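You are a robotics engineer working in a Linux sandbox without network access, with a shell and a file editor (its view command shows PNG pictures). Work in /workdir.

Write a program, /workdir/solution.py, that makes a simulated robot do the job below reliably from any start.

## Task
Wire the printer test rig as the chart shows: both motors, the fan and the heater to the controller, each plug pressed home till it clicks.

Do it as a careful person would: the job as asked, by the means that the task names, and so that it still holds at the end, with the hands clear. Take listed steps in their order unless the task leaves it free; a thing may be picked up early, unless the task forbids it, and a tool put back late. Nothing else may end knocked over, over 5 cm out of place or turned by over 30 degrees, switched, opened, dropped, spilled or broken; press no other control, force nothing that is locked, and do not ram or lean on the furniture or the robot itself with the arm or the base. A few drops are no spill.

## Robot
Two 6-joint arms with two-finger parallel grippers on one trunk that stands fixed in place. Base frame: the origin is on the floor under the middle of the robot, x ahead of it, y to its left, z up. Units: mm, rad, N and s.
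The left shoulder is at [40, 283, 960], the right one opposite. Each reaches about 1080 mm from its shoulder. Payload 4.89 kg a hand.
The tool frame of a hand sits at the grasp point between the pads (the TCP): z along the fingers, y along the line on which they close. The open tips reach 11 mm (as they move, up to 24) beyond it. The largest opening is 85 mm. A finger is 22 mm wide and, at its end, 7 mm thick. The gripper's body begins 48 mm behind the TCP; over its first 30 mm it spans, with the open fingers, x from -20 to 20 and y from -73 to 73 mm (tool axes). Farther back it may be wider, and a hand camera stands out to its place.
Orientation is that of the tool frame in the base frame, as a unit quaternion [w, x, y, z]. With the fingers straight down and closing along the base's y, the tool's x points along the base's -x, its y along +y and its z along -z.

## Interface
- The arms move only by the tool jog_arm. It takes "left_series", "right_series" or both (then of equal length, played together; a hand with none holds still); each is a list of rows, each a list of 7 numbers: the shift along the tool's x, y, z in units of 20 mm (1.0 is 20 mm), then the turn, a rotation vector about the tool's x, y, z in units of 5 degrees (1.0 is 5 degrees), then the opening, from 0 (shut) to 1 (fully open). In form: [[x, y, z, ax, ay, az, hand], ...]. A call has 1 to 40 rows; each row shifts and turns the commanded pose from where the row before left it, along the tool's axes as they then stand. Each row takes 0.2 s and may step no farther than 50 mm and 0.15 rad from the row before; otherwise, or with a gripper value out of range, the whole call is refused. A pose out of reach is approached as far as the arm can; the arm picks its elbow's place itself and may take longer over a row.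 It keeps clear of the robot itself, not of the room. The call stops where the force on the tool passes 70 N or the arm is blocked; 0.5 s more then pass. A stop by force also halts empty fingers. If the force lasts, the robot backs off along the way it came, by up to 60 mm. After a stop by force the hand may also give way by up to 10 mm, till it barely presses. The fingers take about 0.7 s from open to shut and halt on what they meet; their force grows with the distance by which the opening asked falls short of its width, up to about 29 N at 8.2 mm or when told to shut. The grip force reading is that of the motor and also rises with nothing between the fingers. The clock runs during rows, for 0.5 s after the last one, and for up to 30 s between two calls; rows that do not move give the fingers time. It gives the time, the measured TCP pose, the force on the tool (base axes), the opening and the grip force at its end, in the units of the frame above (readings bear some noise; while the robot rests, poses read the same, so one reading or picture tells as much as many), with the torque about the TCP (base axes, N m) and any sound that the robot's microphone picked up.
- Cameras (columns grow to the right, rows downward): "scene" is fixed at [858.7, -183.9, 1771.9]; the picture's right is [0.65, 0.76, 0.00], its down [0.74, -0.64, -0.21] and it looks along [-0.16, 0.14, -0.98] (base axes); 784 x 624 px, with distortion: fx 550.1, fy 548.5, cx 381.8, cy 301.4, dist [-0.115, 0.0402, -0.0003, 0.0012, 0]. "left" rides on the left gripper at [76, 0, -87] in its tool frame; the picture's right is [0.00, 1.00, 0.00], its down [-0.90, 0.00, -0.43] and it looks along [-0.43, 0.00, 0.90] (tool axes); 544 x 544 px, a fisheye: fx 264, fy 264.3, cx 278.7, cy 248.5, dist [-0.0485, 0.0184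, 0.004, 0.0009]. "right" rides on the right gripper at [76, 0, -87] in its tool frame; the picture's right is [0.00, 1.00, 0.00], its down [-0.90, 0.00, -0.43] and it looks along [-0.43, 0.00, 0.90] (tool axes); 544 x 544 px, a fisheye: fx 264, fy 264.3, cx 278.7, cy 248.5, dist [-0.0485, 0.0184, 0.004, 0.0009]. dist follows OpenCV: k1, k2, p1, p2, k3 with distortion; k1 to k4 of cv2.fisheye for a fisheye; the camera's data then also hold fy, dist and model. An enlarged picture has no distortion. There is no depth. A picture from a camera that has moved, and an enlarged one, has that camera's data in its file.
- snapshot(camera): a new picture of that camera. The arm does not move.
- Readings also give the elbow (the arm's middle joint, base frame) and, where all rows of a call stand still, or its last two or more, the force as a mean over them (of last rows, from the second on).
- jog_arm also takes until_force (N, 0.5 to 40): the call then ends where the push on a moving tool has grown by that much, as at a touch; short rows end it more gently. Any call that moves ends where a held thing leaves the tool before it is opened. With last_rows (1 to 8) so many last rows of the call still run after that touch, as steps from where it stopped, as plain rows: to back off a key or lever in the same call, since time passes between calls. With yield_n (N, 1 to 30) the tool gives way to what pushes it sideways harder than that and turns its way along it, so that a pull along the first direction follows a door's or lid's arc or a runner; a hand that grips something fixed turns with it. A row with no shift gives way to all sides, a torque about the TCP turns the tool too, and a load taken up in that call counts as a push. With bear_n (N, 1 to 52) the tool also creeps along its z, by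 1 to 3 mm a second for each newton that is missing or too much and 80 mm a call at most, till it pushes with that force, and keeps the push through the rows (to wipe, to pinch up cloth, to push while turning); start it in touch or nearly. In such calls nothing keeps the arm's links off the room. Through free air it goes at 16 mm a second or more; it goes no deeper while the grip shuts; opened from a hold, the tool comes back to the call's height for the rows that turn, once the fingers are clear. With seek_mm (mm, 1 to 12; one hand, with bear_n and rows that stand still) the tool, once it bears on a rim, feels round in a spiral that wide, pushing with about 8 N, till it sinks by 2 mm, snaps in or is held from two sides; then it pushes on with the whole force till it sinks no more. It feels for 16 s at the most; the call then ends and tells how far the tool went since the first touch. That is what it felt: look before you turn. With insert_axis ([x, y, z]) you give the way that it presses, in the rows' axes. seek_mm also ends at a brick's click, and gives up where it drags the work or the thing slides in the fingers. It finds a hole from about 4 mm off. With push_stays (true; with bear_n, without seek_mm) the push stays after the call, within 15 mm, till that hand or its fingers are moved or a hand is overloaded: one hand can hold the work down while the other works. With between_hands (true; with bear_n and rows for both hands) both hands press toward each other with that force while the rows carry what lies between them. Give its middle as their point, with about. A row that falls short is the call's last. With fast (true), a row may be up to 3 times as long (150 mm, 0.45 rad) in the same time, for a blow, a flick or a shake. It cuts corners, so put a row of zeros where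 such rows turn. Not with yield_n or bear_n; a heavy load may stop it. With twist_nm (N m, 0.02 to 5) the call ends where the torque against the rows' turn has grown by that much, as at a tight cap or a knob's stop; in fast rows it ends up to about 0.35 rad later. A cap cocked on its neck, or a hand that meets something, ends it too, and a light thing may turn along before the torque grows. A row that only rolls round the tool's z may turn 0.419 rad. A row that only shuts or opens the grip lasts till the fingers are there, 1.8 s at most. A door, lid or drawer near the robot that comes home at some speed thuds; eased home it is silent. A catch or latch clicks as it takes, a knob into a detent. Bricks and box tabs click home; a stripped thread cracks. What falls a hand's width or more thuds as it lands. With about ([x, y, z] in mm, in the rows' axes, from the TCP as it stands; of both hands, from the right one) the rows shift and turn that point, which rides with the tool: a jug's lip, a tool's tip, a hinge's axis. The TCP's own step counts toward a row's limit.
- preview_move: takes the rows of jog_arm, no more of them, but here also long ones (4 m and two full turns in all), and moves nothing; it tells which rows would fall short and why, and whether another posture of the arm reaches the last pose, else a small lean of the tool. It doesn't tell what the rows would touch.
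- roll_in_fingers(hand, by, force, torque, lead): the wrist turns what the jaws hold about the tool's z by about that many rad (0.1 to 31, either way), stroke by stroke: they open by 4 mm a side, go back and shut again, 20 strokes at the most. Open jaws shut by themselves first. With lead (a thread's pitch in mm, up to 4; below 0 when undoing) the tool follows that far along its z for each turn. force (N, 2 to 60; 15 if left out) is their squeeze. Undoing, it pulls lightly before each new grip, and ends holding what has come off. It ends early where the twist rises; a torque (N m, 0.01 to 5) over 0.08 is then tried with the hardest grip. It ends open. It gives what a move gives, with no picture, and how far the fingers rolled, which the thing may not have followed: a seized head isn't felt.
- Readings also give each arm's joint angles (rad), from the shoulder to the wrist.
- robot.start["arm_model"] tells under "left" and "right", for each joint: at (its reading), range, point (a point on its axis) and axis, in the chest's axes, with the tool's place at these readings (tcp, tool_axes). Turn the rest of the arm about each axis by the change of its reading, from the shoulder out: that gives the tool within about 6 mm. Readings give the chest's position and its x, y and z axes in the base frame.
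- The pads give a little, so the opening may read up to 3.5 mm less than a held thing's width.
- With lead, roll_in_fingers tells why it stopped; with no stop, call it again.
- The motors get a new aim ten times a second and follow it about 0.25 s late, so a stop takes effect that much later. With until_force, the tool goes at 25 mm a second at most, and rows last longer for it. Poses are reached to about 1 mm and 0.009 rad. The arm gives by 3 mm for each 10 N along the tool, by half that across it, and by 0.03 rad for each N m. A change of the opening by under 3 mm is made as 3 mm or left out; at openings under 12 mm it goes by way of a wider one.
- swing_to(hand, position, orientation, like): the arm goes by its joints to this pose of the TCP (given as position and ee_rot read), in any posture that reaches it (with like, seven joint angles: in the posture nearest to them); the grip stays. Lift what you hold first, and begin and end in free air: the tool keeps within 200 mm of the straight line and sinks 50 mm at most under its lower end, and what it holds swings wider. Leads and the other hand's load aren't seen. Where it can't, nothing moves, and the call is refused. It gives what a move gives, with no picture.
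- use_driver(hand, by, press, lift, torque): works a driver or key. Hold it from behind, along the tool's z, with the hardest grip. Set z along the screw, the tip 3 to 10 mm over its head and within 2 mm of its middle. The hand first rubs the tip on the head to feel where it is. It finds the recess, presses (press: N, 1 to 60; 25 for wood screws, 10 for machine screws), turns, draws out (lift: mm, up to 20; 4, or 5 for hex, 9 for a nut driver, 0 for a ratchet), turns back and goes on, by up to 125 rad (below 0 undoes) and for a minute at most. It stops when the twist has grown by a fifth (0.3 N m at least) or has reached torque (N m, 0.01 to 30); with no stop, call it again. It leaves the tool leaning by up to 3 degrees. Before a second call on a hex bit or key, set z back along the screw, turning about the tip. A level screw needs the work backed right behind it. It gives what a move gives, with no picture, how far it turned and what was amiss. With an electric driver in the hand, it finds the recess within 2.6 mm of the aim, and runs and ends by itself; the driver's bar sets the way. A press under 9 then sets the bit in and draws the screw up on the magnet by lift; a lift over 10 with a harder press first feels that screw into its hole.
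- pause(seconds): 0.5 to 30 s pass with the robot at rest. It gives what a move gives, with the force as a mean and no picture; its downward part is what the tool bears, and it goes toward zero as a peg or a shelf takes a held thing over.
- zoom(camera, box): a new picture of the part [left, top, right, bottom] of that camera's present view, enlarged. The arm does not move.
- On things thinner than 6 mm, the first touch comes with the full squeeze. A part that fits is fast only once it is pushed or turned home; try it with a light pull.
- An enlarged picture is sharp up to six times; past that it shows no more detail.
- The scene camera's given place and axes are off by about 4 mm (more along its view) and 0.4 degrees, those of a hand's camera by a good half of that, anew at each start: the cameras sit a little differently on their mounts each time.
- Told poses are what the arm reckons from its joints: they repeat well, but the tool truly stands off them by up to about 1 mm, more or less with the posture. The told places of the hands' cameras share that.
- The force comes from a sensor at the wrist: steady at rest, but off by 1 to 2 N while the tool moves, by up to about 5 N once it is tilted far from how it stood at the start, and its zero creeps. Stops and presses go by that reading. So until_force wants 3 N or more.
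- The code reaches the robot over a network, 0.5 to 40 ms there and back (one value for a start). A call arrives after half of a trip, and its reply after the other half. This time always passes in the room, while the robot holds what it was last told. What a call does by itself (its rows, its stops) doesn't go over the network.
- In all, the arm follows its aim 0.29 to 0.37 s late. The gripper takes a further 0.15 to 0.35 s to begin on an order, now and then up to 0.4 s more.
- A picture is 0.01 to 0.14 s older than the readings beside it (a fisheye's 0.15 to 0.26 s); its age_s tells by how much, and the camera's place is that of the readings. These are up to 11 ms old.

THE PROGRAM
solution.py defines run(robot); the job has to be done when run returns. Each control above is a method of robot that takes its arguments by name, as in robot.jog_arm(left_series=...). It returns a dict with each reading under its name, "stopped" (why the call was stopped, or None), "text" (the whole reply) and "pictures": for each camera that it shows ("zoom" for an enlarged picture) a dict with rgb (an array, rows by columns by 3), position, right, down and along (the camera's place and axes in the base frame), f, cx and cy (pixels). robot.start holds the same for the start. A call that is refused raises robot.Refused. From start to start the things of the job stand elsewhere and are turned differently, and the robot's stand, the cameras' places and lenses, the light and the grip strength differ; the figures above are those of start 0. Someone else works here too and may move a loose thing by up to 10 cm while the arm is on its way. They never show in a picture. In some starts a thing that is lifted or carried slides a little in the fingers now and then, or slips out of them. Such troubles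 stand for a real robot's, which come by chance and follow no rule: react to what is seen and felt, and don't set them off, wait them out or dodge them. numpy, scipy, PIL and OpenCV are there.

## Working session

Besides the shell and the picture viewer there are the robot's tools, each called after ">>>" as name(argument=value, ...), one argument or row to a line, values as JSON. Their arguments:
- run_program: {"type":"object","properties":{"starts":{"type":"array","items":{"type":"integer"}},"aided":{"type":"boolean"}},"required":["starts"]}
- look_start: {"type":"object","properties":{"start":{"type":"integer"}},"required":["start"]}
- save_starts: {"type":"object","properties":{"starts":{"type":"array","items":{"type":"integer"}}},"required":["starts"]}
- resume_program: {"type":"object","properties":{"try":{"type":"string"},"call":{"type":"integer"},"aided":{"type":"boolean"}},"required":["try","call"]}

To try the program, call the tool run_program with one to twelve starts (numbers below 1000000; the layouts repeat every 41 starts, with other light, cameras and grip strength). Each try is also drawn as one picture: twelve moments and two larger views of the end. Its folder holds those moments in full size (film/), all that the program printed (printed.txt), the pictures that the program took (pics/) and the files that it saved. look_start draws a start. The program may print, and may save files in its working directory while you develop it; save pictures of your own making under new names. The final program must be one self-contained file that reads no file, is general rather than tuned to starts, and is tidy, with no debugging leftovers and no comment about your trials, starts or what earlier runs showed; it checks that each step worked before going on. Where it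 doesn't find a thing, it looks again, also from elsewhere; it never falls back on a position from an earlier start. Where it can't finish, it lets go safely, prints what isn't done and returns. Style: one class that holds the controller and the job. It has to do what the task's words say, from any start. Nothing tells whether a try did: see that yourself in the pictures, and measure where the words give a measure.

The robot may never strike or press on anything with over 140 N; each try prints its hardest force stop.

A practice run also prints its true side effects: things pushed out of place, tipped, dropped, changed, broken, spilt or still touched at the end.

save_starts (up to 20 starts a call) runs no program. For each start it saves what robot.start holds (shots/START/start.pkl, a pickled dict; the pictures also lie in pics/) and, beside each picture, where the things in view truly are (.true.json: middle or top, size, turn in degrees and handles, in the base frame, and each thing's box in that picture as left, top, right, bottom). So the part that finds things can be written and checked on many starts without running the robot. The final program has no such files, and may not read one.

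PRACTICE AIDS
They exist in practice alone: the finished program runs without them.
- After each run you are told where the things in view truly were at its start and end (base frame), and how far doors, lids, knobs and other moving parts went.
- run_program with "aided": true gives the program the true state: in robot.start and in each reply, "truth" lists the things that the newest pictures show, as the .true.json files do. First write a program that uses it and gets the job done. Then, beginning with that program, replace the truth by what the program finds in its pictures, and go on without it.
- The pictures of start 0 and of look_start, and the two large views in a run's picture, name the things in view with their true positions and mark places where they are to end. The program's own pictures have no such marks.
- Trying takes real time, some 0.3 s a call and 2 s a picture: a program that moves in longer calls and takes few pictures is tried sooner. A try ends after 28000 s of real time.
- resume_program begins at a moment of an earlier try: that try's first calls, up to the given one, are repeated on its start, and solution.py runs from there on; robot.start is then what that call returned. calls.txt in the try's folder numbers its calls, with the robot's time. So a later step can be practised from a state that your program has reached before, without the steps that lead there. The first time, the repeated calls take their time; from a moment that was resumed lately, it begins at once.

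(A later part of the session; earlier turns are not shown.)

View /tmp/m.png

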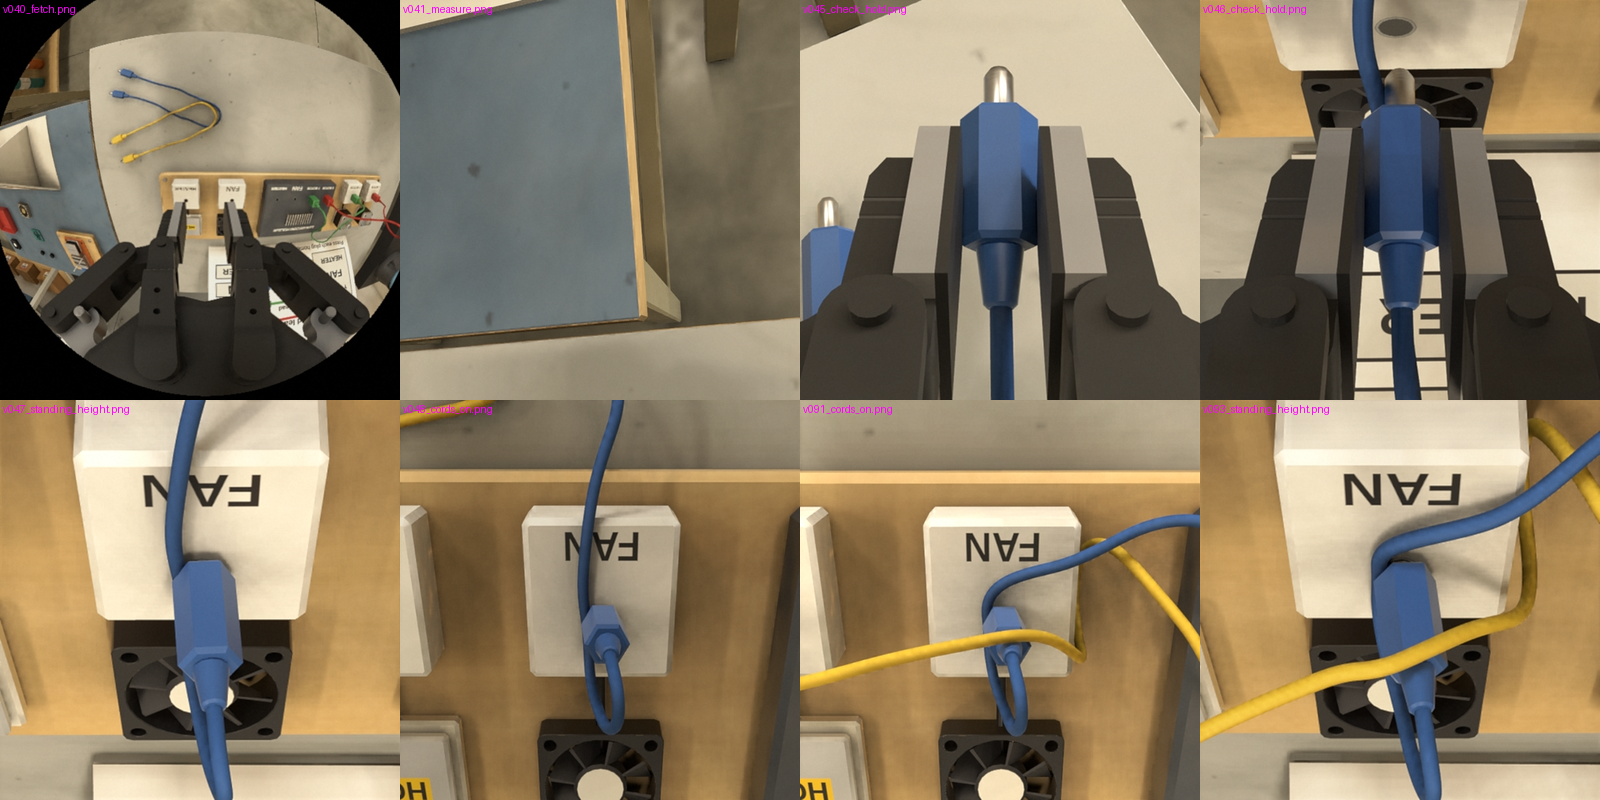

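```bash
cd /workdir && cat build.sh && wc -l src/* && cat src/c_class.py | sed -n 1,420p
```

```text
#!/bin/bash
cd /workdir
cat src/a_head.py src/b_funcs.py src/c_class.py > core.py
if [ "$1" = final ]; then cp core.py solution.py; else cat core.py src/z_debug.py > solution.py; fi
python3 -m py_compile solution.py
  348 src/a_head.py
  276 src/b_funcs.py
  840 src/c_class.py
   84 src/z_debug.py
 1548 total


class Setback(Exception):
    """A step did not work out and has to be tried afresh."""


class RigWirer:
    """Holds the robot's controls and what is known of the rig, and does the job."""

    def __init__(self, robot):
        self.robot = robot
        self.setbacks = (Setback, robot.Refused, ValueError)

        self.reading = robot.start
        self.sounds = []
        self.steady = True
        self.opening = FULL_OPENING
        self.foot, self.other_foot = (
            np.add(robot.start["chest position"], robot.start["arm_model"][hand]["point"][0])
            for hand in ("right", "left"))
        self.blocked = []  # joint angles that the arm did not get to

        self.lens = robot.start["pictures"]["right"]
        self.mount = np.linalg.inv(self.tool()) @ self.told_pose(self.lens)
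        self.mount_error = np.eye(4)
        self.white = np.ones(3)
        self.overview = None

        self.rig = None
        self.colours = {}  # of each device's lead
        self.seated = {}  # for each socket that is done, the most that its plug may stand up
        self.used_spots, self.used_holds = [], []
        self.awkward = False  # whether the last plug could not be gripped where it lay

        self.kind = None
        self.gripped = self.held = None  # the plug in the tool frame, as planned and as seen
        self.crosswise = False

    # Moving

    def call(self, control, **arguments):
        self.reading = getattr(self.robot, control)(**arguments)
        self.sounds += [line for line in self.reading["text"].splitlines() if "heard" in line]
        self.steady = control == "pause"
        return self.reading["stopped"]

    def tool(self, hand="right"):
        w, x, y, z = self.reading[hand + "_ee_rot"]
        turn = Rotation.from_quat([x, y, z, w]).as_matrix()
        return pose_of(self.reading[hand + "_position"], turn)

    def joints(self):
        return np.delete(self.reading["right_joint angles"], 2)

    def width(self):
        return self.reading["right_gripper_width"]

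    def force(self):
        return np.array(self.reading["right_contact_force"])

    def follow(self, poses, step=35.0, hand="right", **options):
        """Takes the tool through the poses in short rows; tells why it stopped, if it did."""
        rows, last = [], self.tool(hand)
        grip = self.opening / FULL_OPENING if hand == "right" else 1.0
        for pose in poses:
            way, turn = difference(last, pose).reshape(2, 3)
            count = int(max(np.linalg.norm(way) / step, np.linalg.norm(turn) / 0.14)) + 1
            for index in range(count):
                shift = Rotation.from_rotvec(turn * index / count).inv().apply(way)
                rows.append([*(shift / count / 20).tolist(),
                             *(np.degrees(turn) / count / 5).tolist(), grip])
            last = pose
        for first in range(0, len(rows), 40):
            stopped = self.call("jog_arm", **{hand + "_series": rows[first:first + 40]}, **options)
            if stopped:
                return stopped
        return None

    def shift(self, shift, **options):
        return self.follow([shifted(self.tool(), shift)], **options)

    def set_fingers(self, opening):
        self.opening = opening
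        self.call("jog_arm", right_series=[[0, 0, 0, 0, 0, 0, opening / FULL_OPENING]] * 4)

    def solve(self, pose):
        return arm_joints(shifted(pose, -self.foot))

    def obstacles(self):
        """Boxes in the rig frame: its parts, the seated plugs, the bench and what is beyond it."""
        plugs = [((x - half, -half, 0), (x + half, half, top))
                 for x in (DEVICES[device][end] for device, end in self.seated)
                 for half, top in ((9, 25), (4, 36))]
        bench = ((-2000, -2000, -200), (2000, 2000, -RIG_HEIGHT))
        beyond = ((480, -2000, -200), (2000, 2000, 40))
        return np.array([*RIG_BOXES, *plugs, bench, beyond], float)

    def room(self, pose, opening=None):
        """How far arm and hand stay off bench, rig and chart at a pose; -inf out of reach."""
        joints = self.solve(pose)
        if joints is None or any(abs(joints - blocked).max() < 0.15 for blocked in self.blocked):
            return -np.inf
        hand = hand_spheres(self.opening if opening is None else opening)
        elbow, forearm_end, first, second = arm_pose(joints)[1]
        links = np.vstack([np.linspace(elbow, forearm_end, 8), np.linspace(forearm_end, first, 3),
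                           np.linspace(first, second, 3)]) + self.foot
        centres = np.vstack([apply(pose, hand[:, :3]), links])
        radii = np.r_[hand[:, 3], np.full(len(links), 70.0)]
        if np.min(np.linalg.norm((centres - self.other_foot)[:, :2], axis=1) - radii) < 200:
            return -np.inf
        if self.rig is None:
            return np.min(centres[:, 2] - radii) - BENCH_HEIGHT
        return self.gap(centres, radii)

    def gap(self, centres, radii):
        """How far some spheres stay off bench, rig and chart."""
        centres, boxes = apply(np.linalg.inv(self.rig), centres), self.obstacles()
        beyond = np.maximum(boxes[:, 0] - centres[:, None], centres[:, None] - boxes[:, 1])
        gaps = np.linalg.norm(np.maximum(beyond, 0), axis=-1) + np.minimum(beyond.max(-1), 0)
        before = (CHART_FOOT + CHART_SLOPE * (centres[:, 2] + RIG_HEIGHT) - centres[:, 1]) * 0.9
        chart = np.maximum(before, centres[:, 2] - CHART_TOP)
        return np.min(np.minimum(gaps.min(1), chart) - radii)

    def route(self, start, end, straight):
        """Poses between two others that turn the joints evenly, the TCP on a line if straight."""
        first = self.solve(start)
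        first = self.joints() if first is None else first
        last = self.solve(end)
        count = int(max(distance_between(start, end) / 34, abs(last - first).max() / 0.12)) + 1
        poses = []
        for share in np.arange(1, count) / count:
            pose = shifted(arm_pose(first + share * (last - first))[0], self.foot)
            if straight:
                pose[:3, 3] = start[:3, 3] + share * (end[:3, 3] - start[:3, 3])
            poses.append(pose)
        return poses + [end]

    def ways_to(self, goal):
        """Yields ways to a pose: directly, rising first, and by way of an upright hand."""
        start = self.tool()
        for rise, straight in itertools.product((0, 50, 120), (True, False)):
            above = [shifted(pose, rise * UP) for pose in (start, goal)]
            if not rise:
                yield self.route(start, goal, straight)
            elif all(self.solve(pose) is not None for pose in above):
                yield [above[0], *self.route(*above, straight), goal]
        upright = [shifted(arm_pose([joints[0], 0.5, 1.3, 1.8, np.pi / 2, joints[5]])[0], self.foot)
                   for joints in (self.joints(), self.solve(goal))]
        if all(self.solve(pose) is not None for pose in upright):
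            yield [pose for first, last in zip([start, *upright], [*upright, goal])
                   for pose in self.route(first, last, False)]

    def move(self, goal, anchor=None, **options):
        """Goes to a pose on a way that is clear and within a cord's reach of the anchor."""
        start = self.tool()
        if self.solve(goal) is None:
            raise Setback("a pose is out of reach")
        least = max(min(8.0, self.room(start), self.room(goal)) - 1, -20)
        for poses in self.ways_to(goal):
            if any(self.room(pose) < least for pose in poses):
                continue
            joints = [self.solve(pose) for pose in poses]
            if abs(np.diff(joints, axis=0)).max(initial=0) > 0.6:
                continue
            if anchor is not None:
                spans = [np.linalg.norm(pose[:3, 3] - anchor) for pose in (start, *poses)]
                if max(spans) > max(CORD_LENGTH - 20, spans[0] + 5, spans[-1] + 5):
                    continue
            stopped = self.follow(poses, **options)
            if stopped:
                raise Setback(f"the arm was stopped: {stopped}")
            if distance_between(self.tool(), goal) > 6:
                self.blocked.append(joints[-1])
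                raise Setback("the arm fell short of a pose")
            return
        raise Setback("no clear way for the arm")

    def park_left_arm(self):
        start = self.tool("left")
        raised = shifted(start, max(0.0, 1200 - start[2, 3]) * UP)
        parked = pose_of((400, 650, 1200), start[:3, :3])
        self.follow([raised, parked], hand="left")
        if distance_between(self.tool("left"), parked) > 100:
            raise Setback("the left arm did not get out of the way")

    # Looking

    @staticmethod
    def told_pose(picture):
        return pose_along(picture["position"], picture["along"], picture["right"])

    def view_of(self, picture, error):
        told = self.told_pose(picture)
        smooth = cv2.GaussianBlur(picture["rgb"].astype(np.float32), (0, 0), 1.0)
        return dict(picture, told=told, pose=told @ error, white=self.white, smooth=smooth)

    def look(self, target=None, radius=None):
        """A picture from the hand: whole, or enlarged round a target."""
        if not self.steady:
            self.call("pause", seconds=0.5)
        if target is None:
            picture = self.robot.snapshot(camera="right")["pictures"]["right"]
            return self.view_of(picture, self.mount_error)
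        camera = dict(self.lens, pose=self.tool() @ self.mount @ self.mount_error)
        half = max(45.0, self.lens["f"] * radius / np.linalg.norm(target - camera["pose"][:3, 3]))
        size = np.array(self.lens["rgb"].shape[1::-1])
        middle = np.clip(project(camera, target), half + 1, size - half - 1)
        box = np.r_[middle - half, middle + half].round().astype(int).tolist()
        picture = self.robot.zoom(camera="right", box=box)["pictures"]["zoom"]
        return self.view_of(picture, self.mount_error)

    def aim(self, target, distance, facing, lean=0.0):
        """Brings the camera to where it sees the target clear of the fingers.

        As near as the arm allows, the camera is on the side of the hand that faces the given
        way, and the fingers lean toward that side by lean.
        """
        outward = unit(level(target - self.foot))
        choices = []
        for turn, tilt in itertools.product(np.radians(np.arange(-180, 180, 15)),
                                            np.radians(np.arange(-20, 61, 10))):
            pose = pose_of(turn=tilt * np.cross(outward, UP)) @ leaning(facing + turn, lean)
            ray = pose[:3, :3] @ unit([-0.15, 0, 1])
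            pose[:3, 3] = target - distance * ray - pose[:3, :3] @ self.mount[:3, 3]
            choices.append((abs(turn) + 2 * abs(tilt), len(choices), pose))
        for _, _, pose in sorted(choices):
            if self.room(pose) > 15:
                return self.move(pose)
        raise Setback("no place for the camera")

    def on_rig(self, x, y, z=0.0):
        return self.rig @ pose_of((x, y, z))

    def on_bench(self, x, y, z=0.0):
        return self.on_rig(x, y, z - RIG_HEIGHT)

    def socket_pose(self, socket):
        return self.on_rig(DEVICES[socket[0]][socket[1]], 0)

    def locate_rig(self):
        """Finds the rig roughly: in the fixed camera's picture, else from the hand."""
        centre = np.array([680.0, 70.0, BENCH_HEIGHT + RIG_HEIGHT])
        for side in (None, 0, -150, 150):
            if side is None:
                picture = self.robot.snapshot(camera="scene")["pictures"]["scene"]
                view = self.view_of(picture, np.eye(4))
            else:
                self.aim(centre + (0, side - 100, 0), 450, np.pi)
                view = self.look()
            score, pose = find_rig(view, centre, 250, 280)
            if score > 0.55:
                self.rig = pose
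                if self.survey_sockets():
                    return
                self.rig = None
        raise Setback("the rig is not to be found")

    def survey_sockets(self):
        """Measures the sockets from several sides, and with them how the camera sits."""
        sightings = []
        for x, facing, lean, distance in (
                (-20, 180, 0, 260), (-20, 270, 10, 210), (20, 130, 20, 200), (192, 200, -25, 230),
                (20, 180, -30, 180), (-192, 180, -30, 190), (-192, 300, 15, 200)):
            target = self.on_rig(x, 0)[:3, 3]
            self.aim(target, distance, np.radians(facing), np.radians(lean))
            view = self.look(target, 75)
            near = {(device, end): (self.socket_pose((device, end)), DEVICES[device]["kind"])
                    for device, end in SOCKETS if abs(DEVICES[device][end] - x) < 50}
            common = find_sockets(view, near.values(), 8 if len(sightings) > 4 else 30)
            for socket, (pose, kind) in near.items() if common is not None else ():
                offset = find_sockets(view, [(pose @ pose_of(common), kind)], 4)
                if offset is not None:
                    sightings.append((view, socket, project(view, apply(pose, common + offset))))
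            misses = self.adjust(sightings) if sightings else np.zeros(0)
        return np.sum(misses < 1.2) >= 10

    def adjust(self, sightings):
        """Fits the rig's pose and the camera's mount to the sightings; gives their misses in mm."""
        start = self.rig

        def poses(values):
            return start @ pose_of(values[:3], values[3] * UP), pose_of(values[4:7], values[7:])

        def misses(values):
            rig, error = poses(values)
            return np.array([(project(dict(view, pose=view["told"] @ error),
                                      apply(rig, [DEVICES[device][end], 0, 0])) - pixel)
                             * 200 / view["f"] for view, (device, end), pixel in sightings])

        spread = np.array([30, 30, 4, 0.05, 2.5, 2.5, 2.5, 0.005, 0.005, 0.005])
        fit = least_squares(lambda values: np.r_[misses(values).ravel() / 0.5, values / spread],
                            np.zeros(10), x_scale=spread, loss="soft_l1")
        self.rig, self.mount_error = poses(fit.x)
        return np.linalg.norm(misses(fit.x), axis=1)

    def balance_white(self):
        """Takes the colour of the bare bench for white."""
        bench = self.on_bench(0, -150)
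        self.aim(bench[:3, 3], 330, np.radians(270))
        top = rectify(self.look(), apply(bench, plane_grid(250, 70, 4)))
        self.white = np.median(top, axis=(0, 1))

    def read_chart(self):
        """Reads which lead goes to which device from the order of the chart's coloured bars."""
        face = self.rig @ pose_along((0, 225, 85), (0, -1, CHART_SLOPE), (1, 0, 0))
        grid = apply(face, plane_grid(300, 140, 2))
        for x in (20, 150, -110, 20):
            target = apply(face, (x, 20, 0))
            self.aim(target, 350, np.radians(270), np.radians(-25))
            view = self.look(target, 180)
            bars = {colour: find_bar(rectify(view, grid, colour_mask(view, colour)))
                    for colour in COLOURS}
            if all(bars.values()) and np.ptp([bar[0] for bar in bars.values()]) < 25:
                slope = np.median([bar[2] for bar in bars.values()])
                depths = {colour: slope * bar[0] - bar[1] for colour, bar in bars.items()}
                self.colours = dict(zip(DEVICES, sorted(depths, key=depths.get)))
                return
        raise Setback("the chart cannot be read")

    def hidden(self):
        """Coloured things on the rig that are no loose plugs."""
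        columns = [apply(self.socket_pose(socket), np.vstack([ring(13, -3), ring(13, 36)]))
                   for socket in self.seated]
        return columns + [apply(self.rig, HOT_LABEL)]

    def place_of(self, plug):
        return apply(np.linalg.inv(self.rig), middle_of(plug))

    def search(self, device):
        """Looks over the bench from one place after another; yields rough poses of loose plugs."""
        side = np.sign(DEVICES[device]["device"])
        for x, y, facing in ((200, -130, 270), (300, -60, 180), (60, -130, 180), (-200, -130, 270)):
            self.aim(self.on_bench(side * x, y)[:3, 3], 350, np.radians(facing))
            self.overview = self.look()
            found = find_plugs(self.overview, self.colours[device],
                               self.on_bench(side * 40, -110, 7), 470, 250, 1.5, self.hidden())
            hits = [(score - 0.25 * over_rig(self.place_of(plug)), plug) for score, plug in found]
            hits.sort(key=lambda hit: -hit[0])
            yield [plug for score, plug in hits[:2] if score > hits[0][0] - 0.2]

    def cord_end(self, device):
        """Guesses the pose of a plug that is out of sight from the outermost piece of its cord."""
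        side, cord = np.sign(DEVICES[device]["device"]), []
        for x, y in itertools.product((95, 305), (-220, -40)):
            bench = self.on_bench(side * x, y, CORD_RADIUS)
            self.aim(bench[:3, 3], 310, np.radians(270))
            grid = apply(bench, plane_grid(105, 90, 1.5))
            cord += list(carve([self.look(bench[:3, 3], 125)], grid, {self.colours[device]}))
        if len(cord) < 60:
            raise Setback("no loose end of that lead is to be seen")
        outward = cord - self.on_bench(side * 150, -60, CORD_RADIUS)[:3, 3]
        end = np.argsort(np.linalg.norm(outward, axis=1))[-15]
        return pose_along(cord[end], outward[end], UP) @ pose_of((0, 0, 30))

    def close_view(self, device, rough, turn, lean):
        """A close view of a loose plug and its rough pose in that; None if it shows none."""
        axis, middle = rough[:3, 2], middle_of(rough)
        self.aim(middle, 220, np.arctan2(axis[1], axis[0]) + np.radians(turn), np.radians(lean))
        view = self.look(middle, 70)
        found = find_plugs(view, self.colours[device], pose_of(middle), 70, 70, 0.8, self.hidden())
        return view, min((pose for _, pose in found), default=None,
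                         key=lambda pose: np.linalg.norm(middle_of(pose) - middle))

    def measure(self, device, rough):
        """A loose plug's pose (None if none is there) and, if that is exact, a view of it."""
        colour, kind = self.colours[device], DEVICES[device]["kind"]
        view, rough = self.close_view(device, rough, 0, -8)
        if rough is None:
            return None, None
        height = self.on_bench(0, 0, PLUGS[kind]["lying"])[2, 3]
        lying = shifted(rough, (height - rough[2, 3]) * UP)
        pose, matched = fit_plug([view], colour, kind, [lying], (0.2, 8, 8, 0.3, 0.005, 0.005))
        if matched > 0.75 and not over_rig(self.place_of(pose)):
            return pose, view
        toward_front = 60 if np.cross(UP, rough[:3, 2]) @ self.rig[:3, 1] > 0 else -60
        second, other = self.close_view(device, rough, toward_front, 25)
        if other is None:
            return rough, None
        middle = pose_of(crossing([view["pose"][:3, 3], second["pose"][:3, 3]],
                                  [middle_of(rough), middle_of(other)]), rough[:3, :3])
        guesses = [middle @ pose_of(turn=(0, pitch, 0)) @ pose_of((0, 0, 12), roll * UP)
                   for pitch in (0, -0.5, 0.5) for roll in (-0.25, 0.25)]
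        pose, matched = fit_plug([view, second], colour, kind, guesses, (6, 6, 6, 0.4, 0.4, 0.4))
        return (pose, view) if matched > 0.55 else (rough, None)

    def standing_height(self, socket):
        """How far over its home the right plug stands in a socket; None if it is not seen there."""
        colour, kind = self.colours[socket[0]], DEVICES[socket[0]]["kind"]
        home = self.socket_pose(socket) @ pose_of(turn=(np.pi, 0, 0))
        for facing in (90, 50, 130):
            self.aim(middle_of(home), 230, np.radians(facing + 180), np.radians(-45))
            view = self.look(middle_of(home), 40)
            pose, matched = fit_plug([view], colour, kind, [home, shifted(home, 6 * UP)],
                                     (0.7, 0.7, 5, 0.04, 0.04, 0.2))
            if matched > 0.5:
                return pose[2, 3] - home[2, 3]
        return None

    # Clearing the way

    def reachable_tips(self, point, directions, opening):
        """The most upright pose with the fingertips at a point that has room; None for none."""
        for lean, direction in itertools.product(np.radians((0, 20, 35, 50)), directions):
            pose = tips_at(point, direction, lean)
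            if min(self.room(shifted(pose, rise * UP), opening) for rise in (2, 50)) > 0:
                return pose
        return None

    def cords_on(self, socket):
        """Where a socket's own lead and the others show from above, as points in its frame."""
        pose, grid = self.socket_pose(socket), plane_grid(50, 50, 1.0)
        own = {self.colours[socket[0]]}
        self.aim(pose[:3, 3], 240, np.radians(270), np.radians(-8))
        view = self.look(pose[:3, 3], 60)
        return [grid[leads_at(view, apply(pose, grid + 3 * UP), colours)]
                for colours in (own, set(COLOURS) - own)]

    def way_in(self, socket, cords):
        """Level shifts from the socket along which the held plug shoves other cords off it.
```

```bash
cd /workdir && sed -n 420,900p src/c_class.py
```

```text
        The plug comes down at the first and ends at the last.
        """
        if np.sum(abs(cords).max(1) < 12) < 8:
            return [np.zeros(3)]
        pose, ways = self.socket_pose(socket), []
        low = self.over_seat(socket, PLUGS[self.kind]["nose"])

        def is_free(shift):
            return (self.room(shifted(low, shift), 16) > 0
                    and self.gap([pose[:3, 3] + shift + 14 * UP], 11) > 0)

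        for angle, back in itertools.product(np.radians(range(0, 360, 30)), range(5, 31, 5)):
            way = pose[:3, :3] @ heading(angle)
            if is_free(-back * way):
                under = np.sum(abs(cords + back * heading(angle)).max(1) < 11)
                beyond = max((far for far in (4, 8, 12, 16) if is_free(far * way)), default=0)
                shifts = [-back * way, beyond * way, np.zeros(3)]
                ways.append((under / 2 + back - beyond, len(ways), shifts))
        return min(ways)[2] if ways else [np.zeros(3)]

    def anchor(self, device):
        """Where the cord leaves the lead's seated plug, if it has one."""
        for socket in self.seated:
            if socket[0] == device:
                return apply(self.socket_pose(socket), (0, 0, 34))
        return None

    def free_spots(self, socket, present, direction, trail):
        """Yields poses on the bench from which a plug is easy to take, best first.

        The plug is now at the present place and points in the given direction. It is held
        by the cord at the distance trail behind its middle.
        """
        device = socket[0]
        bench, step, anchor = self.on_bench(0, -170, 4), 3.0, self.anchor(device)
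        grid = plane_grid(400, 160, step)
        clutter = leads_at(self.overview, apply(bench, grid), set(COLOURS) - {self.colours[device]})
        patch, spots = plane_grid(45, 33, step).reshape(-1, 3) - (10, 0, 0), []
        source = self.socket_pose(socket)[:3, 3] if anchor is None else anchor
        for x, y, angle in itertools.product(range(-280, 281, 40), (50, 15, -20, -55),
                                             np.radians(range(0, 360, 30))):
            spot = pose_of((x, y, 3), angle * UP)
            plug = bench @ spot @ pose_along((12, 0, 0), (1, 0, 0), UP)
            middle, end = middle_of(plug), apply(plug, (0, 0, -12 - trail))
            outward = level(middle - source)
            if y - trail * np.sin(angle) < -80 or (
                    anchor is not None and np.linalg.norm(end - anchor) > CORD_LENGTH - trail - 30):
                continue
            cells = (apply(spot, patch) - grid[0, 0]) / step
            cost = (40 * map_coordinates(clutter * 1.0, [cells[:, 1], cells[:, 0]], order=1).mean()
                    + abs(np.linalg.norm(outward) - 230) / 80
                    + np.linalg.norm(middle - present) / 300
                    - (unit(outward) + 0.7 * direction) @ plug[:3, 2]
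                    + sum(np.linalg.norm(middle - used) < 50 for used in self.used_spots))
            spots.append((cost, len(spots), plug))
        for _, _, plug in sorted(spots)[:150]:
            if all(self.plan_grasp(socket, plug @ pose_of(turn=(turn, 0, 0)), most=2.5)
                   for turn in (0, -0.3, 0.3)):
                yield plug

    def find_holds(self, device, plug, view):
        """Yields places to pinch a loose lead as (point, direction to the plug's tip, trail).

        The plug comes first if the view shows it free, then its cord as seen from three sides.
        """
        lying = pose_along(plug[:3, 3], plug[:3, 2], UP)
        if view is not None and min(finger_room(view, lying)) > 27:
            yield middle_of(plug) + 3 * UP, unit(level(plug[:3, 2])), 0.0
        own, views = {self.colours[device]}, []
        x, y, _ = self.place_of(plug @ pose_of((0, 0, -50)))
        bench = self.on_bench(x, min(y, -20), CORD_RADIUS)
        for facing, lean in ((270, -8), (270, -35), (180, -35)):
            self.aim(bench[:3, 3], 310, np.radians(facing), np.radians(lean))
            views.append(self.look(bench[:3, 3], 160))
        layer = plane_grid(160, 160, 2.5)
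        space = apply(bench, np.vstack([layer + z * UP for z in range(0, 85, 3)]))
        cord, anchor = carve(views, space, own), self.anchor(device)
        if anchor is not None:
            cord = cord[np.linalg.norm(cord - anchor, axis=1) > 50]
        if len(cord):
            yield from cord_holds(cord, carve(views, space, set(COLOURS) - own), middle_of(plug))

    def plan_relocation(self, socket, plug, view):
        """The opening and the tool's poses to pinch a lead, to lift it and to lay it down."""
        bench, tried = self.on_bench(0, 0)[2, 3], list(self.used_holds)
        for point, axis, trail in self.find_holds(socket[0], plug, view):
            if any(np.linalg.norm(point - other) < 12 for other in tried):
                continue
            opening, skew = (CORD_OPENING, 25) if trail else (RELEASE_OPENING, 12)
            turns = np.radians([side + way * skew for way in (0, 1, -1) for side in (0, 180)])
            tips = point - min(8.0, point[2] - bench) * UP
            pinch = self.reachable_tips(tips, np.arctan2(axis[1], axis[0]) + turns, opening)
            if pinch is None:
                continue
            tried.append(point)
            height, ahead = np.clip(trail + 35, 70, 170), max(0.5 * trail, trail - 55)
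            lifted = shifted(pinch, 0.6 * level(middle_of(plug) - tips) + height * UP)
            for spot in itertools.islice(self.free_spots(socket, middle_of(plug), axis, trail), 8):
                turn = np.arctan2(np.cross(axis, spot[:3, 2])[2], axis @ spot[:3, 2])
                laid = pose_of(apply(spot, (0, 0, -12 - trail)), turn * UP) @ shifted(pinch, -tips)
                way = [shifted(laid, forward * spot[:3, 2] + up * UP) for forward, up in
                       ((ahead, height), (0.2 * trail + 10, 0.3 * height), (0, 0))]
                if (all(self.room(pose, RELEASE_OPENING) > 0 for pose in way)
                        and abs(self.solve(laid)[5] - self.solve(shifted(pinch, 2 * UP))[5]) < 3.4):
                    self.used_spots.append(middle_of(spot))
                    self.used_holds.append(point)
                    if self.room(lifted) <= 0:
                        lifted = shifted(pinch, height * UP)
                    return opening, pinch, lifted, way
        self.used_holds = []
        raise Setback("an awkward plug cannot be reached")

    def relocate(self, socket, plug, view):
        """Moves a plug that lies awkwardly to a free place, if need be by its cord."""
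        self.opening, pinch, lifted, way = self.plan_relocation(socket, plug, view)
        self.move(shifted(pinch, 50 * UP))
        self.follow([shifted(pinch, 6 * UP)], step=15)
        self.follow([shifted(pinch, -2 * UP)], step=1.5, until_force=3)
        self.set_fingers(0)
        if self.width() < 1:
            raise Setback("the fingers missed the lead")
        self.follow([shifted(pinch, 50 * UP), lifted], step=10, until_force=6)
        self.move(way[0], step=10, until_force=7)
        self.follow(way[1:], step=10, until_force=6)
        self.set_fingers(RELEASE_OPENING)
        self.shift(70 * UP)

    # Handling plugs

    def seat_pose(self, socket, held, crosswise):
        """The tool's pose with a held plug home in the socket; None where the hand has no room."""
        if DEVICES[socket[0]]["kind"] == "round":
            sides = range(270, 179, -10)
        else:
            sides = (270, 90) if crosswise else (180, 0)
        for side in np.radians(sides):
            pose = self.socket_pose(socket) @ leaning(side, 0) @ np.linalg.inv(held)
            if (min(self.room(shifted(pose, rise * UP), RELEASE_OPENING) for rise in (2, 85)) > 0
                    and self.solve(pose) is not None and self.solve(pose)[2] > 0.35):
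                return pose
        return None

    def plan_grasp(self, socket, plug, view=None, most=np.inf):
        """The tool's pose, the plug's pose in it and the opening for the best grip; None for none.

        A view tells what lies beside the plug; most limits how far the grip may be from the best.
        """
        kind = DEVICES[socket[0]]["kind"]
        if kind == "flat":
            faces = [plug @ pose_of(turn=k * np.pi / 2 * UP) for k in range(4)]
            plug = max(faces, key=lambda face: face[2, 0])
        else:
            plug = pose_along(plug[:3, 3], plug[:3, 2], UP)
        cord, body = (np.inf, np.inf) if view is None else finger_room(view, plug)
        for cost, slant, skew, bank, height in grips(kind):
            opening = 2 * PLUGS[kind]["half"][1] + 7 + 0.7 * abs(skew)
            passes_cord = cord >= (opening / 2 + 8 if height < 5 else 12)
            if cost > most or body < opening / 2 + 14 or not passes_cord:
                continue
            held = plug_in_tool(kind, np.radians(slant), height)
            twist = pose_of((0, 0, -14), np.radians((skew, 0, bank))) @ pose_of((0, 0, 14))
            pose = plug @ twist @ np.linalg.inv(held)
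            if (all(self.room(shifted(pose, rise * UP), opening) > 0 for rise in (0, 30, 70))
                    and self.seat_pose(socket, held, False) is not None):
                return pose, held, opening
        return None

    def grip(self, kind, held):
        """Shuts the fingers on a plug that is expected at that pose in the tool frame."""
        self.set_fingers(0)
        width, (narrow, wide) = self.width(), PLUGS[kind]["half"]
        if not 2 * narrow - 2 < width < 2 * wide + 1.2:
            raise Setback(f"the fingers closed to {width} mm")
        self.kind, self.gripped, self.held, self.crosswise = kind, held, held, False

    def take(self, device, plug, grasp):
        """Grips a lying plug and lifts it."""
        colour, kind = self.colours[device], DEVICES[device]["kind"]
        pose, held, self.opening = grasp
        self.move(shifted(pose, 30 * UP))
        seen, matched = fit_plug([self.look(middle_of(plug), 32)], colour, kind, [plug],
                                 (0.1, 3, 3, 0.1, 0.003, 0.003))
        if matched < 0.45:
            raise Setback("the plug is no longer where it was")
        correction = seen @ np.linalg.inv(plug)
        pose = correction @ pose
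        self.awkward = True
        self.follow([shifted(pose, 20 * UP), shifted(pose, 6 * UP)], step=10, until_force=6)
        self.follow([pose], step=2, until_force=4)
        if self.tool()[2, 3] - pose[2, 3] > 3:
            raise Setback("something is in the fingers' way")
        self.grip(kind, held)
        self.awkward = False
        self.shift(70 * UP, step=15)
        self.check_hold()

    def check_hold(self):
        """Measures how the plug sits between the fingers now."""
        if self.width() < 9:
            raise Setback("the plug slipped out")
        guess = self.tool() @ self.gripped
        pose, roll, strength = fit_held(self.look(middle_of(guess), 32), self.kind, guess)
        held = np.linalg.inv(self.tool()) @ pose
        corners = [(x, 0, PAD_REACH) for x in (-PAD_HALF_WIDTH, PAD_HALF_WIDTH)]
        front = apply(np.linalg.inv(held), corners)[:, 2].max()
        if strength < 0.4 or not -13 < front < -1.2:
            raise Setback("the plug sits badly in the fingers")
        self.held, self.crosswise = held, self.kind == "flat" and roll > 0

    def carry(self, socket, goal):
        self.move(goal, self.anchor(socket[0]), step=18)

    def fetch(self, socket):
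        """Finds a loose plug of the lead that belongs in the socket and picks it up."""
        device = socket[0]
        first, awkward, self.awkward = self.anchor(device) is None, self.awkward, False
        seen = []
        for found in self.search(device):
            if first:
                found.sort(key=lambda plug: -self.place_of(plug)[1])
            for rough in found:
                plug, view = self.measure(device, rough)
                grasp = None if view is None or awkward else self.plan_grasp(socket, plug, view)
                if grasp:
                    return self.take(device, plug, grasp)
                if plug is not None:
                    seen.append((plug, view))
            if seen:
                break
        plug, view = seen[0] if seen else (self.cord_end(device), None)
        self.relocate(socket, plug, view)
        raise Setback("the plug lay awkwardly and was moved")

    def over_seat(self, socket, height):
        seat = self.seat_pose(socket, self.held, self.crosswise)
        if seat is None:
            raise Setback("the hand has no room at the socket")
        return shifted(seat, height * UP)

    def clicked(self):
        return any("snap" in sound for sound in self.sounds)

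    def twist_in(self):
        """Turns the held plug to and fro about its axis under the push; tells whether it sank."""
        height = self.tool()[2, 3]
        for angle in np.radians((3, 3, -9, -3, 6)):
            plug = self.tool() @ self.held
            self.follow([plug @ pose_of(turn=angle * UP) @ np.linalg.inv(self.held)])
            if self.tool()[2, 3] < height - 1.2:
                return True
        return False

    def press(self, home, most, inside=False):
        """Presses down step by step till it clicks or resists; tells whether the nose is in.

        home is the tool's height with the plug home. The hand gives way to sideways pushes.
        """
        rest, load, touch, self.sounds = self.force(), np.zeros(3), None, []
        for depth in (4, *[2] * 5, *[2.5] * 8):
            self.shift(0.12 * level(load) - depth * UP, step=1.5)
            load, height = self.force() - rest, self.tool()[2, 3] - home
            if touch is None and load[2] > 2.5:
                touch = height
            inside = inside or (touch is not None and touch - height > 1.6 and height < INSIDE)
            if self.clicked() or height < -2 or load[2] > most:
                break
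            if not inside and load[2] > 10 and not (self.kind == "flat" and self.twist_in()):
                break
        self.shift((self.force() - rest) * (0.1, 0.1, 1 / STIFFNESS), step=3)
        return inside

    def press_from_behind(self, socket, height):
        """Presses on the back of a plug standing in its socket, a finger each side of the cord."""
        back = apply(self.socket_pose(socket), (0, 0, PLUGS[DEVICES[socket[0]]["kind"]]["body"]))
        tips = back + (height + 4) * UP
        pose = self.reachable_tips(tips, np.radians((90, 0, 45)), RELEASE_OPENING)
        if pose is None:
            raise Setback("the hand has no room at the socket")
        self.opening = RELEASE_OPENING
        self.move(shifted(pose, 50 * UP))
        self.follow([pose], step=10, until_force=6)
        self.set_fingers(8.5)
        self.press(pose[2, 3] - height - 4, 27, inside=True)
        self.let_go(socket)

    def let_go(self, socket):
        """Opens the fingers and takes the hand off the rig without hooking a cord.

        A lead with both ends in stands in an arch, from under which the hand leaves sideways.
        Where a cord pulls on the hand, it goes back and tries another way.
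        """
        self.gripped = None
        self.set_fingers(RELEASE_OPENING)
        low = self.tool() @ pose_of((0, 0, -45))
        self.follow([low], step=15)
        for aside in (0 if self.anchor(socket[0]) is None else -170, 110, -170, 0):
            out = shifted(low, aside * self.rig[:3, 1])
            way = [out, shifted(out, 130 * UP)]
            if all(self.room(pose) > 0 for pose in way):
                if not self.follow(way, step=10, until_force=4):
                    return
                self.follow([out, low] if self.tool()[2, 3] > low[2, 3] + 10 else [low], step=15)
        self.shift(130 * UP, step=10)

    def insert(self, socket, cords):
        """Stands the held plug over the socket, presses it in and lets go of it."""
        nose, way = PLUGS[self.kind]["nose"], self.way_in(socket, cords)
        self.carry(socket, shifted(self.over_seat(socket, 70), way[0] - 90 * self.rig[:3, 1]))
        self.carry(socket, shifted(self.over_seat(socket, 70), way[0]))
        for distance, direction in NUDGES:
            self.follow([shifted(self.over_seat(socket, nose + 8), way[0])], step=15)
            self.check_hold()
            seat = shifted(self.over_seat(socket, 0), distance * heading(np.radians(direction)))
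            if np.linalg.norm(difference(self.tool(), seat)[3:]) > 0.5:
                raise Setback("the plug has turned in the fingers")
            self.follow([shifted(seat, (nose + 6) * UP + way[0]),
                         *(shifted(seat, (nose + 1.5) * UP + shift) for shift in way)], step=4)
            inside = self.press(seat[2, 3], 20)
            height = self.tool()[2, 3] - seat[2, 3]
            if self.clicked() and height < LATCHED:
                return self.let_go(socket)
            if inside and not self.clicked():
                self.let_go(socket)
                return self.press_from_behind(socket, max(height, 3.0))
            self.shift((nose + 3 - height) * UP, step=3)
            if self.clicked():
                raise Setback("something lies under the plug")
        raise Setback("the plug does not go in")

    def lay_down(self, socket):
        """Lays the held plug on the bench."""
        plug = self.tool() @ self.gripped
        for spot in self.free_spots(socket, middle_of(plug), np.zeros(3), 0):
            low, high = (shifted(spot @ np.linalg.inv(self.gripped), rise * UP) for rise in (1, 60))
            if min(self.room(low, RELEASE_OPENING), self.room(high)) > 0:
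                self.used_spots.append(middle_of(spot))
                self.carry(socket, high)
                self.follow([low], step=5, until_force=4)
                return
        raise Setback("no place for the plug")

    def lower(self):
        """Brings the hand straight down as far as there is room, so that nothing falls from it."""
        below = (shifted(self.tool(), -depth * UP) for depth in range(5, 250, 5))
        poses = list(itertools.takewhile(lambda pose: self.room(pose) > 5, below))
        self.follow(poses[-1:], step=5, until_force=4)

    def recover(self, socket):
        """Puts down what the hand may hold, opens it and draws it back."""
        width = self.width() if self.opening == 0 else 0
        if self.gripped is not None and width > 9:
            try:
                self.shift(40 * UP, step=10)
                self.lay_down(socket)
            except self.setbacks as setback:
                print(f"Putting down: {setback}")
                self.lower()
        elif width > 1:
            self.lower()
        self.gripped = None
        self.set_fingers(RELEASE_OPENING)
        self.shift(70 * UP, step=20)

    # The job

    def set_up(self):
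        self.locate_rig()
        self.balance_white()
        self.read_chart()

    def connect(self, socket):
        """Gets the right plug into a socket till it clicks, and looks whether it is home."""
        own, others = self.cords_on(socket)
        height = self.standing_height(socket) if np.sum(abs(own).max(1) < 11) > 130 else None
        highest = SNUG if height is None else LATCHED
        if height is None:
            self.fetch(socket)
            self.insert(socket, others)
        else:
            self.press_from_behind(socket, height)
        height = self.standing_height(socket)
        home = self.clicked() if height is None else height < LATCHED
        if not home:
            raise Setback("the plug is not home")
        self.seated[socket] = highest if height is None else min(highest, height + PLAY)

    def inspect(self, socket):
        """Looks whether a plug is still as far in as it was; if not, it has to be done again."""
        height = self.standing_height(socket)
        if height is None or height > self.seated[socket]:
            del self.seated[socket]

    def attempt(self, tries, step, socket=None):
        """Does a step, afresh after each setback."""
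        for _ in range(tries):
            try:
                return step(socket) if socket else step()
            except self.setbacks as setback:
                print(f"{' '.join(socket or ('setting up',))}: {setback}")
                self.recover(socket)

    def do_job(self):
        self.attempt(2, self.park_left_arm)
        self.attempt(3, self.set_up)
        for _ in range(4 if self.colours else 0):
            for socket in SOCKETS:
                if socket not in self.seated:
                    self.attempt(6, self.connect, socket)
            for socket in sorted(self.seated):
                self.attempt(2, self.inspect, socket)
            if len(self.seated) == len(SOCKETS):
                break
        self.shift((-60, -100, max(0.0, 1030 - self.tool()[2, 3])))
        for device, end in SOCKETS:
            if (device, end) not in self.seated:
                print(f"Not done: the {device} lead is not plugged in at its {end} end.")


def run(robot):
    RigWirer(robot).do_job()
```

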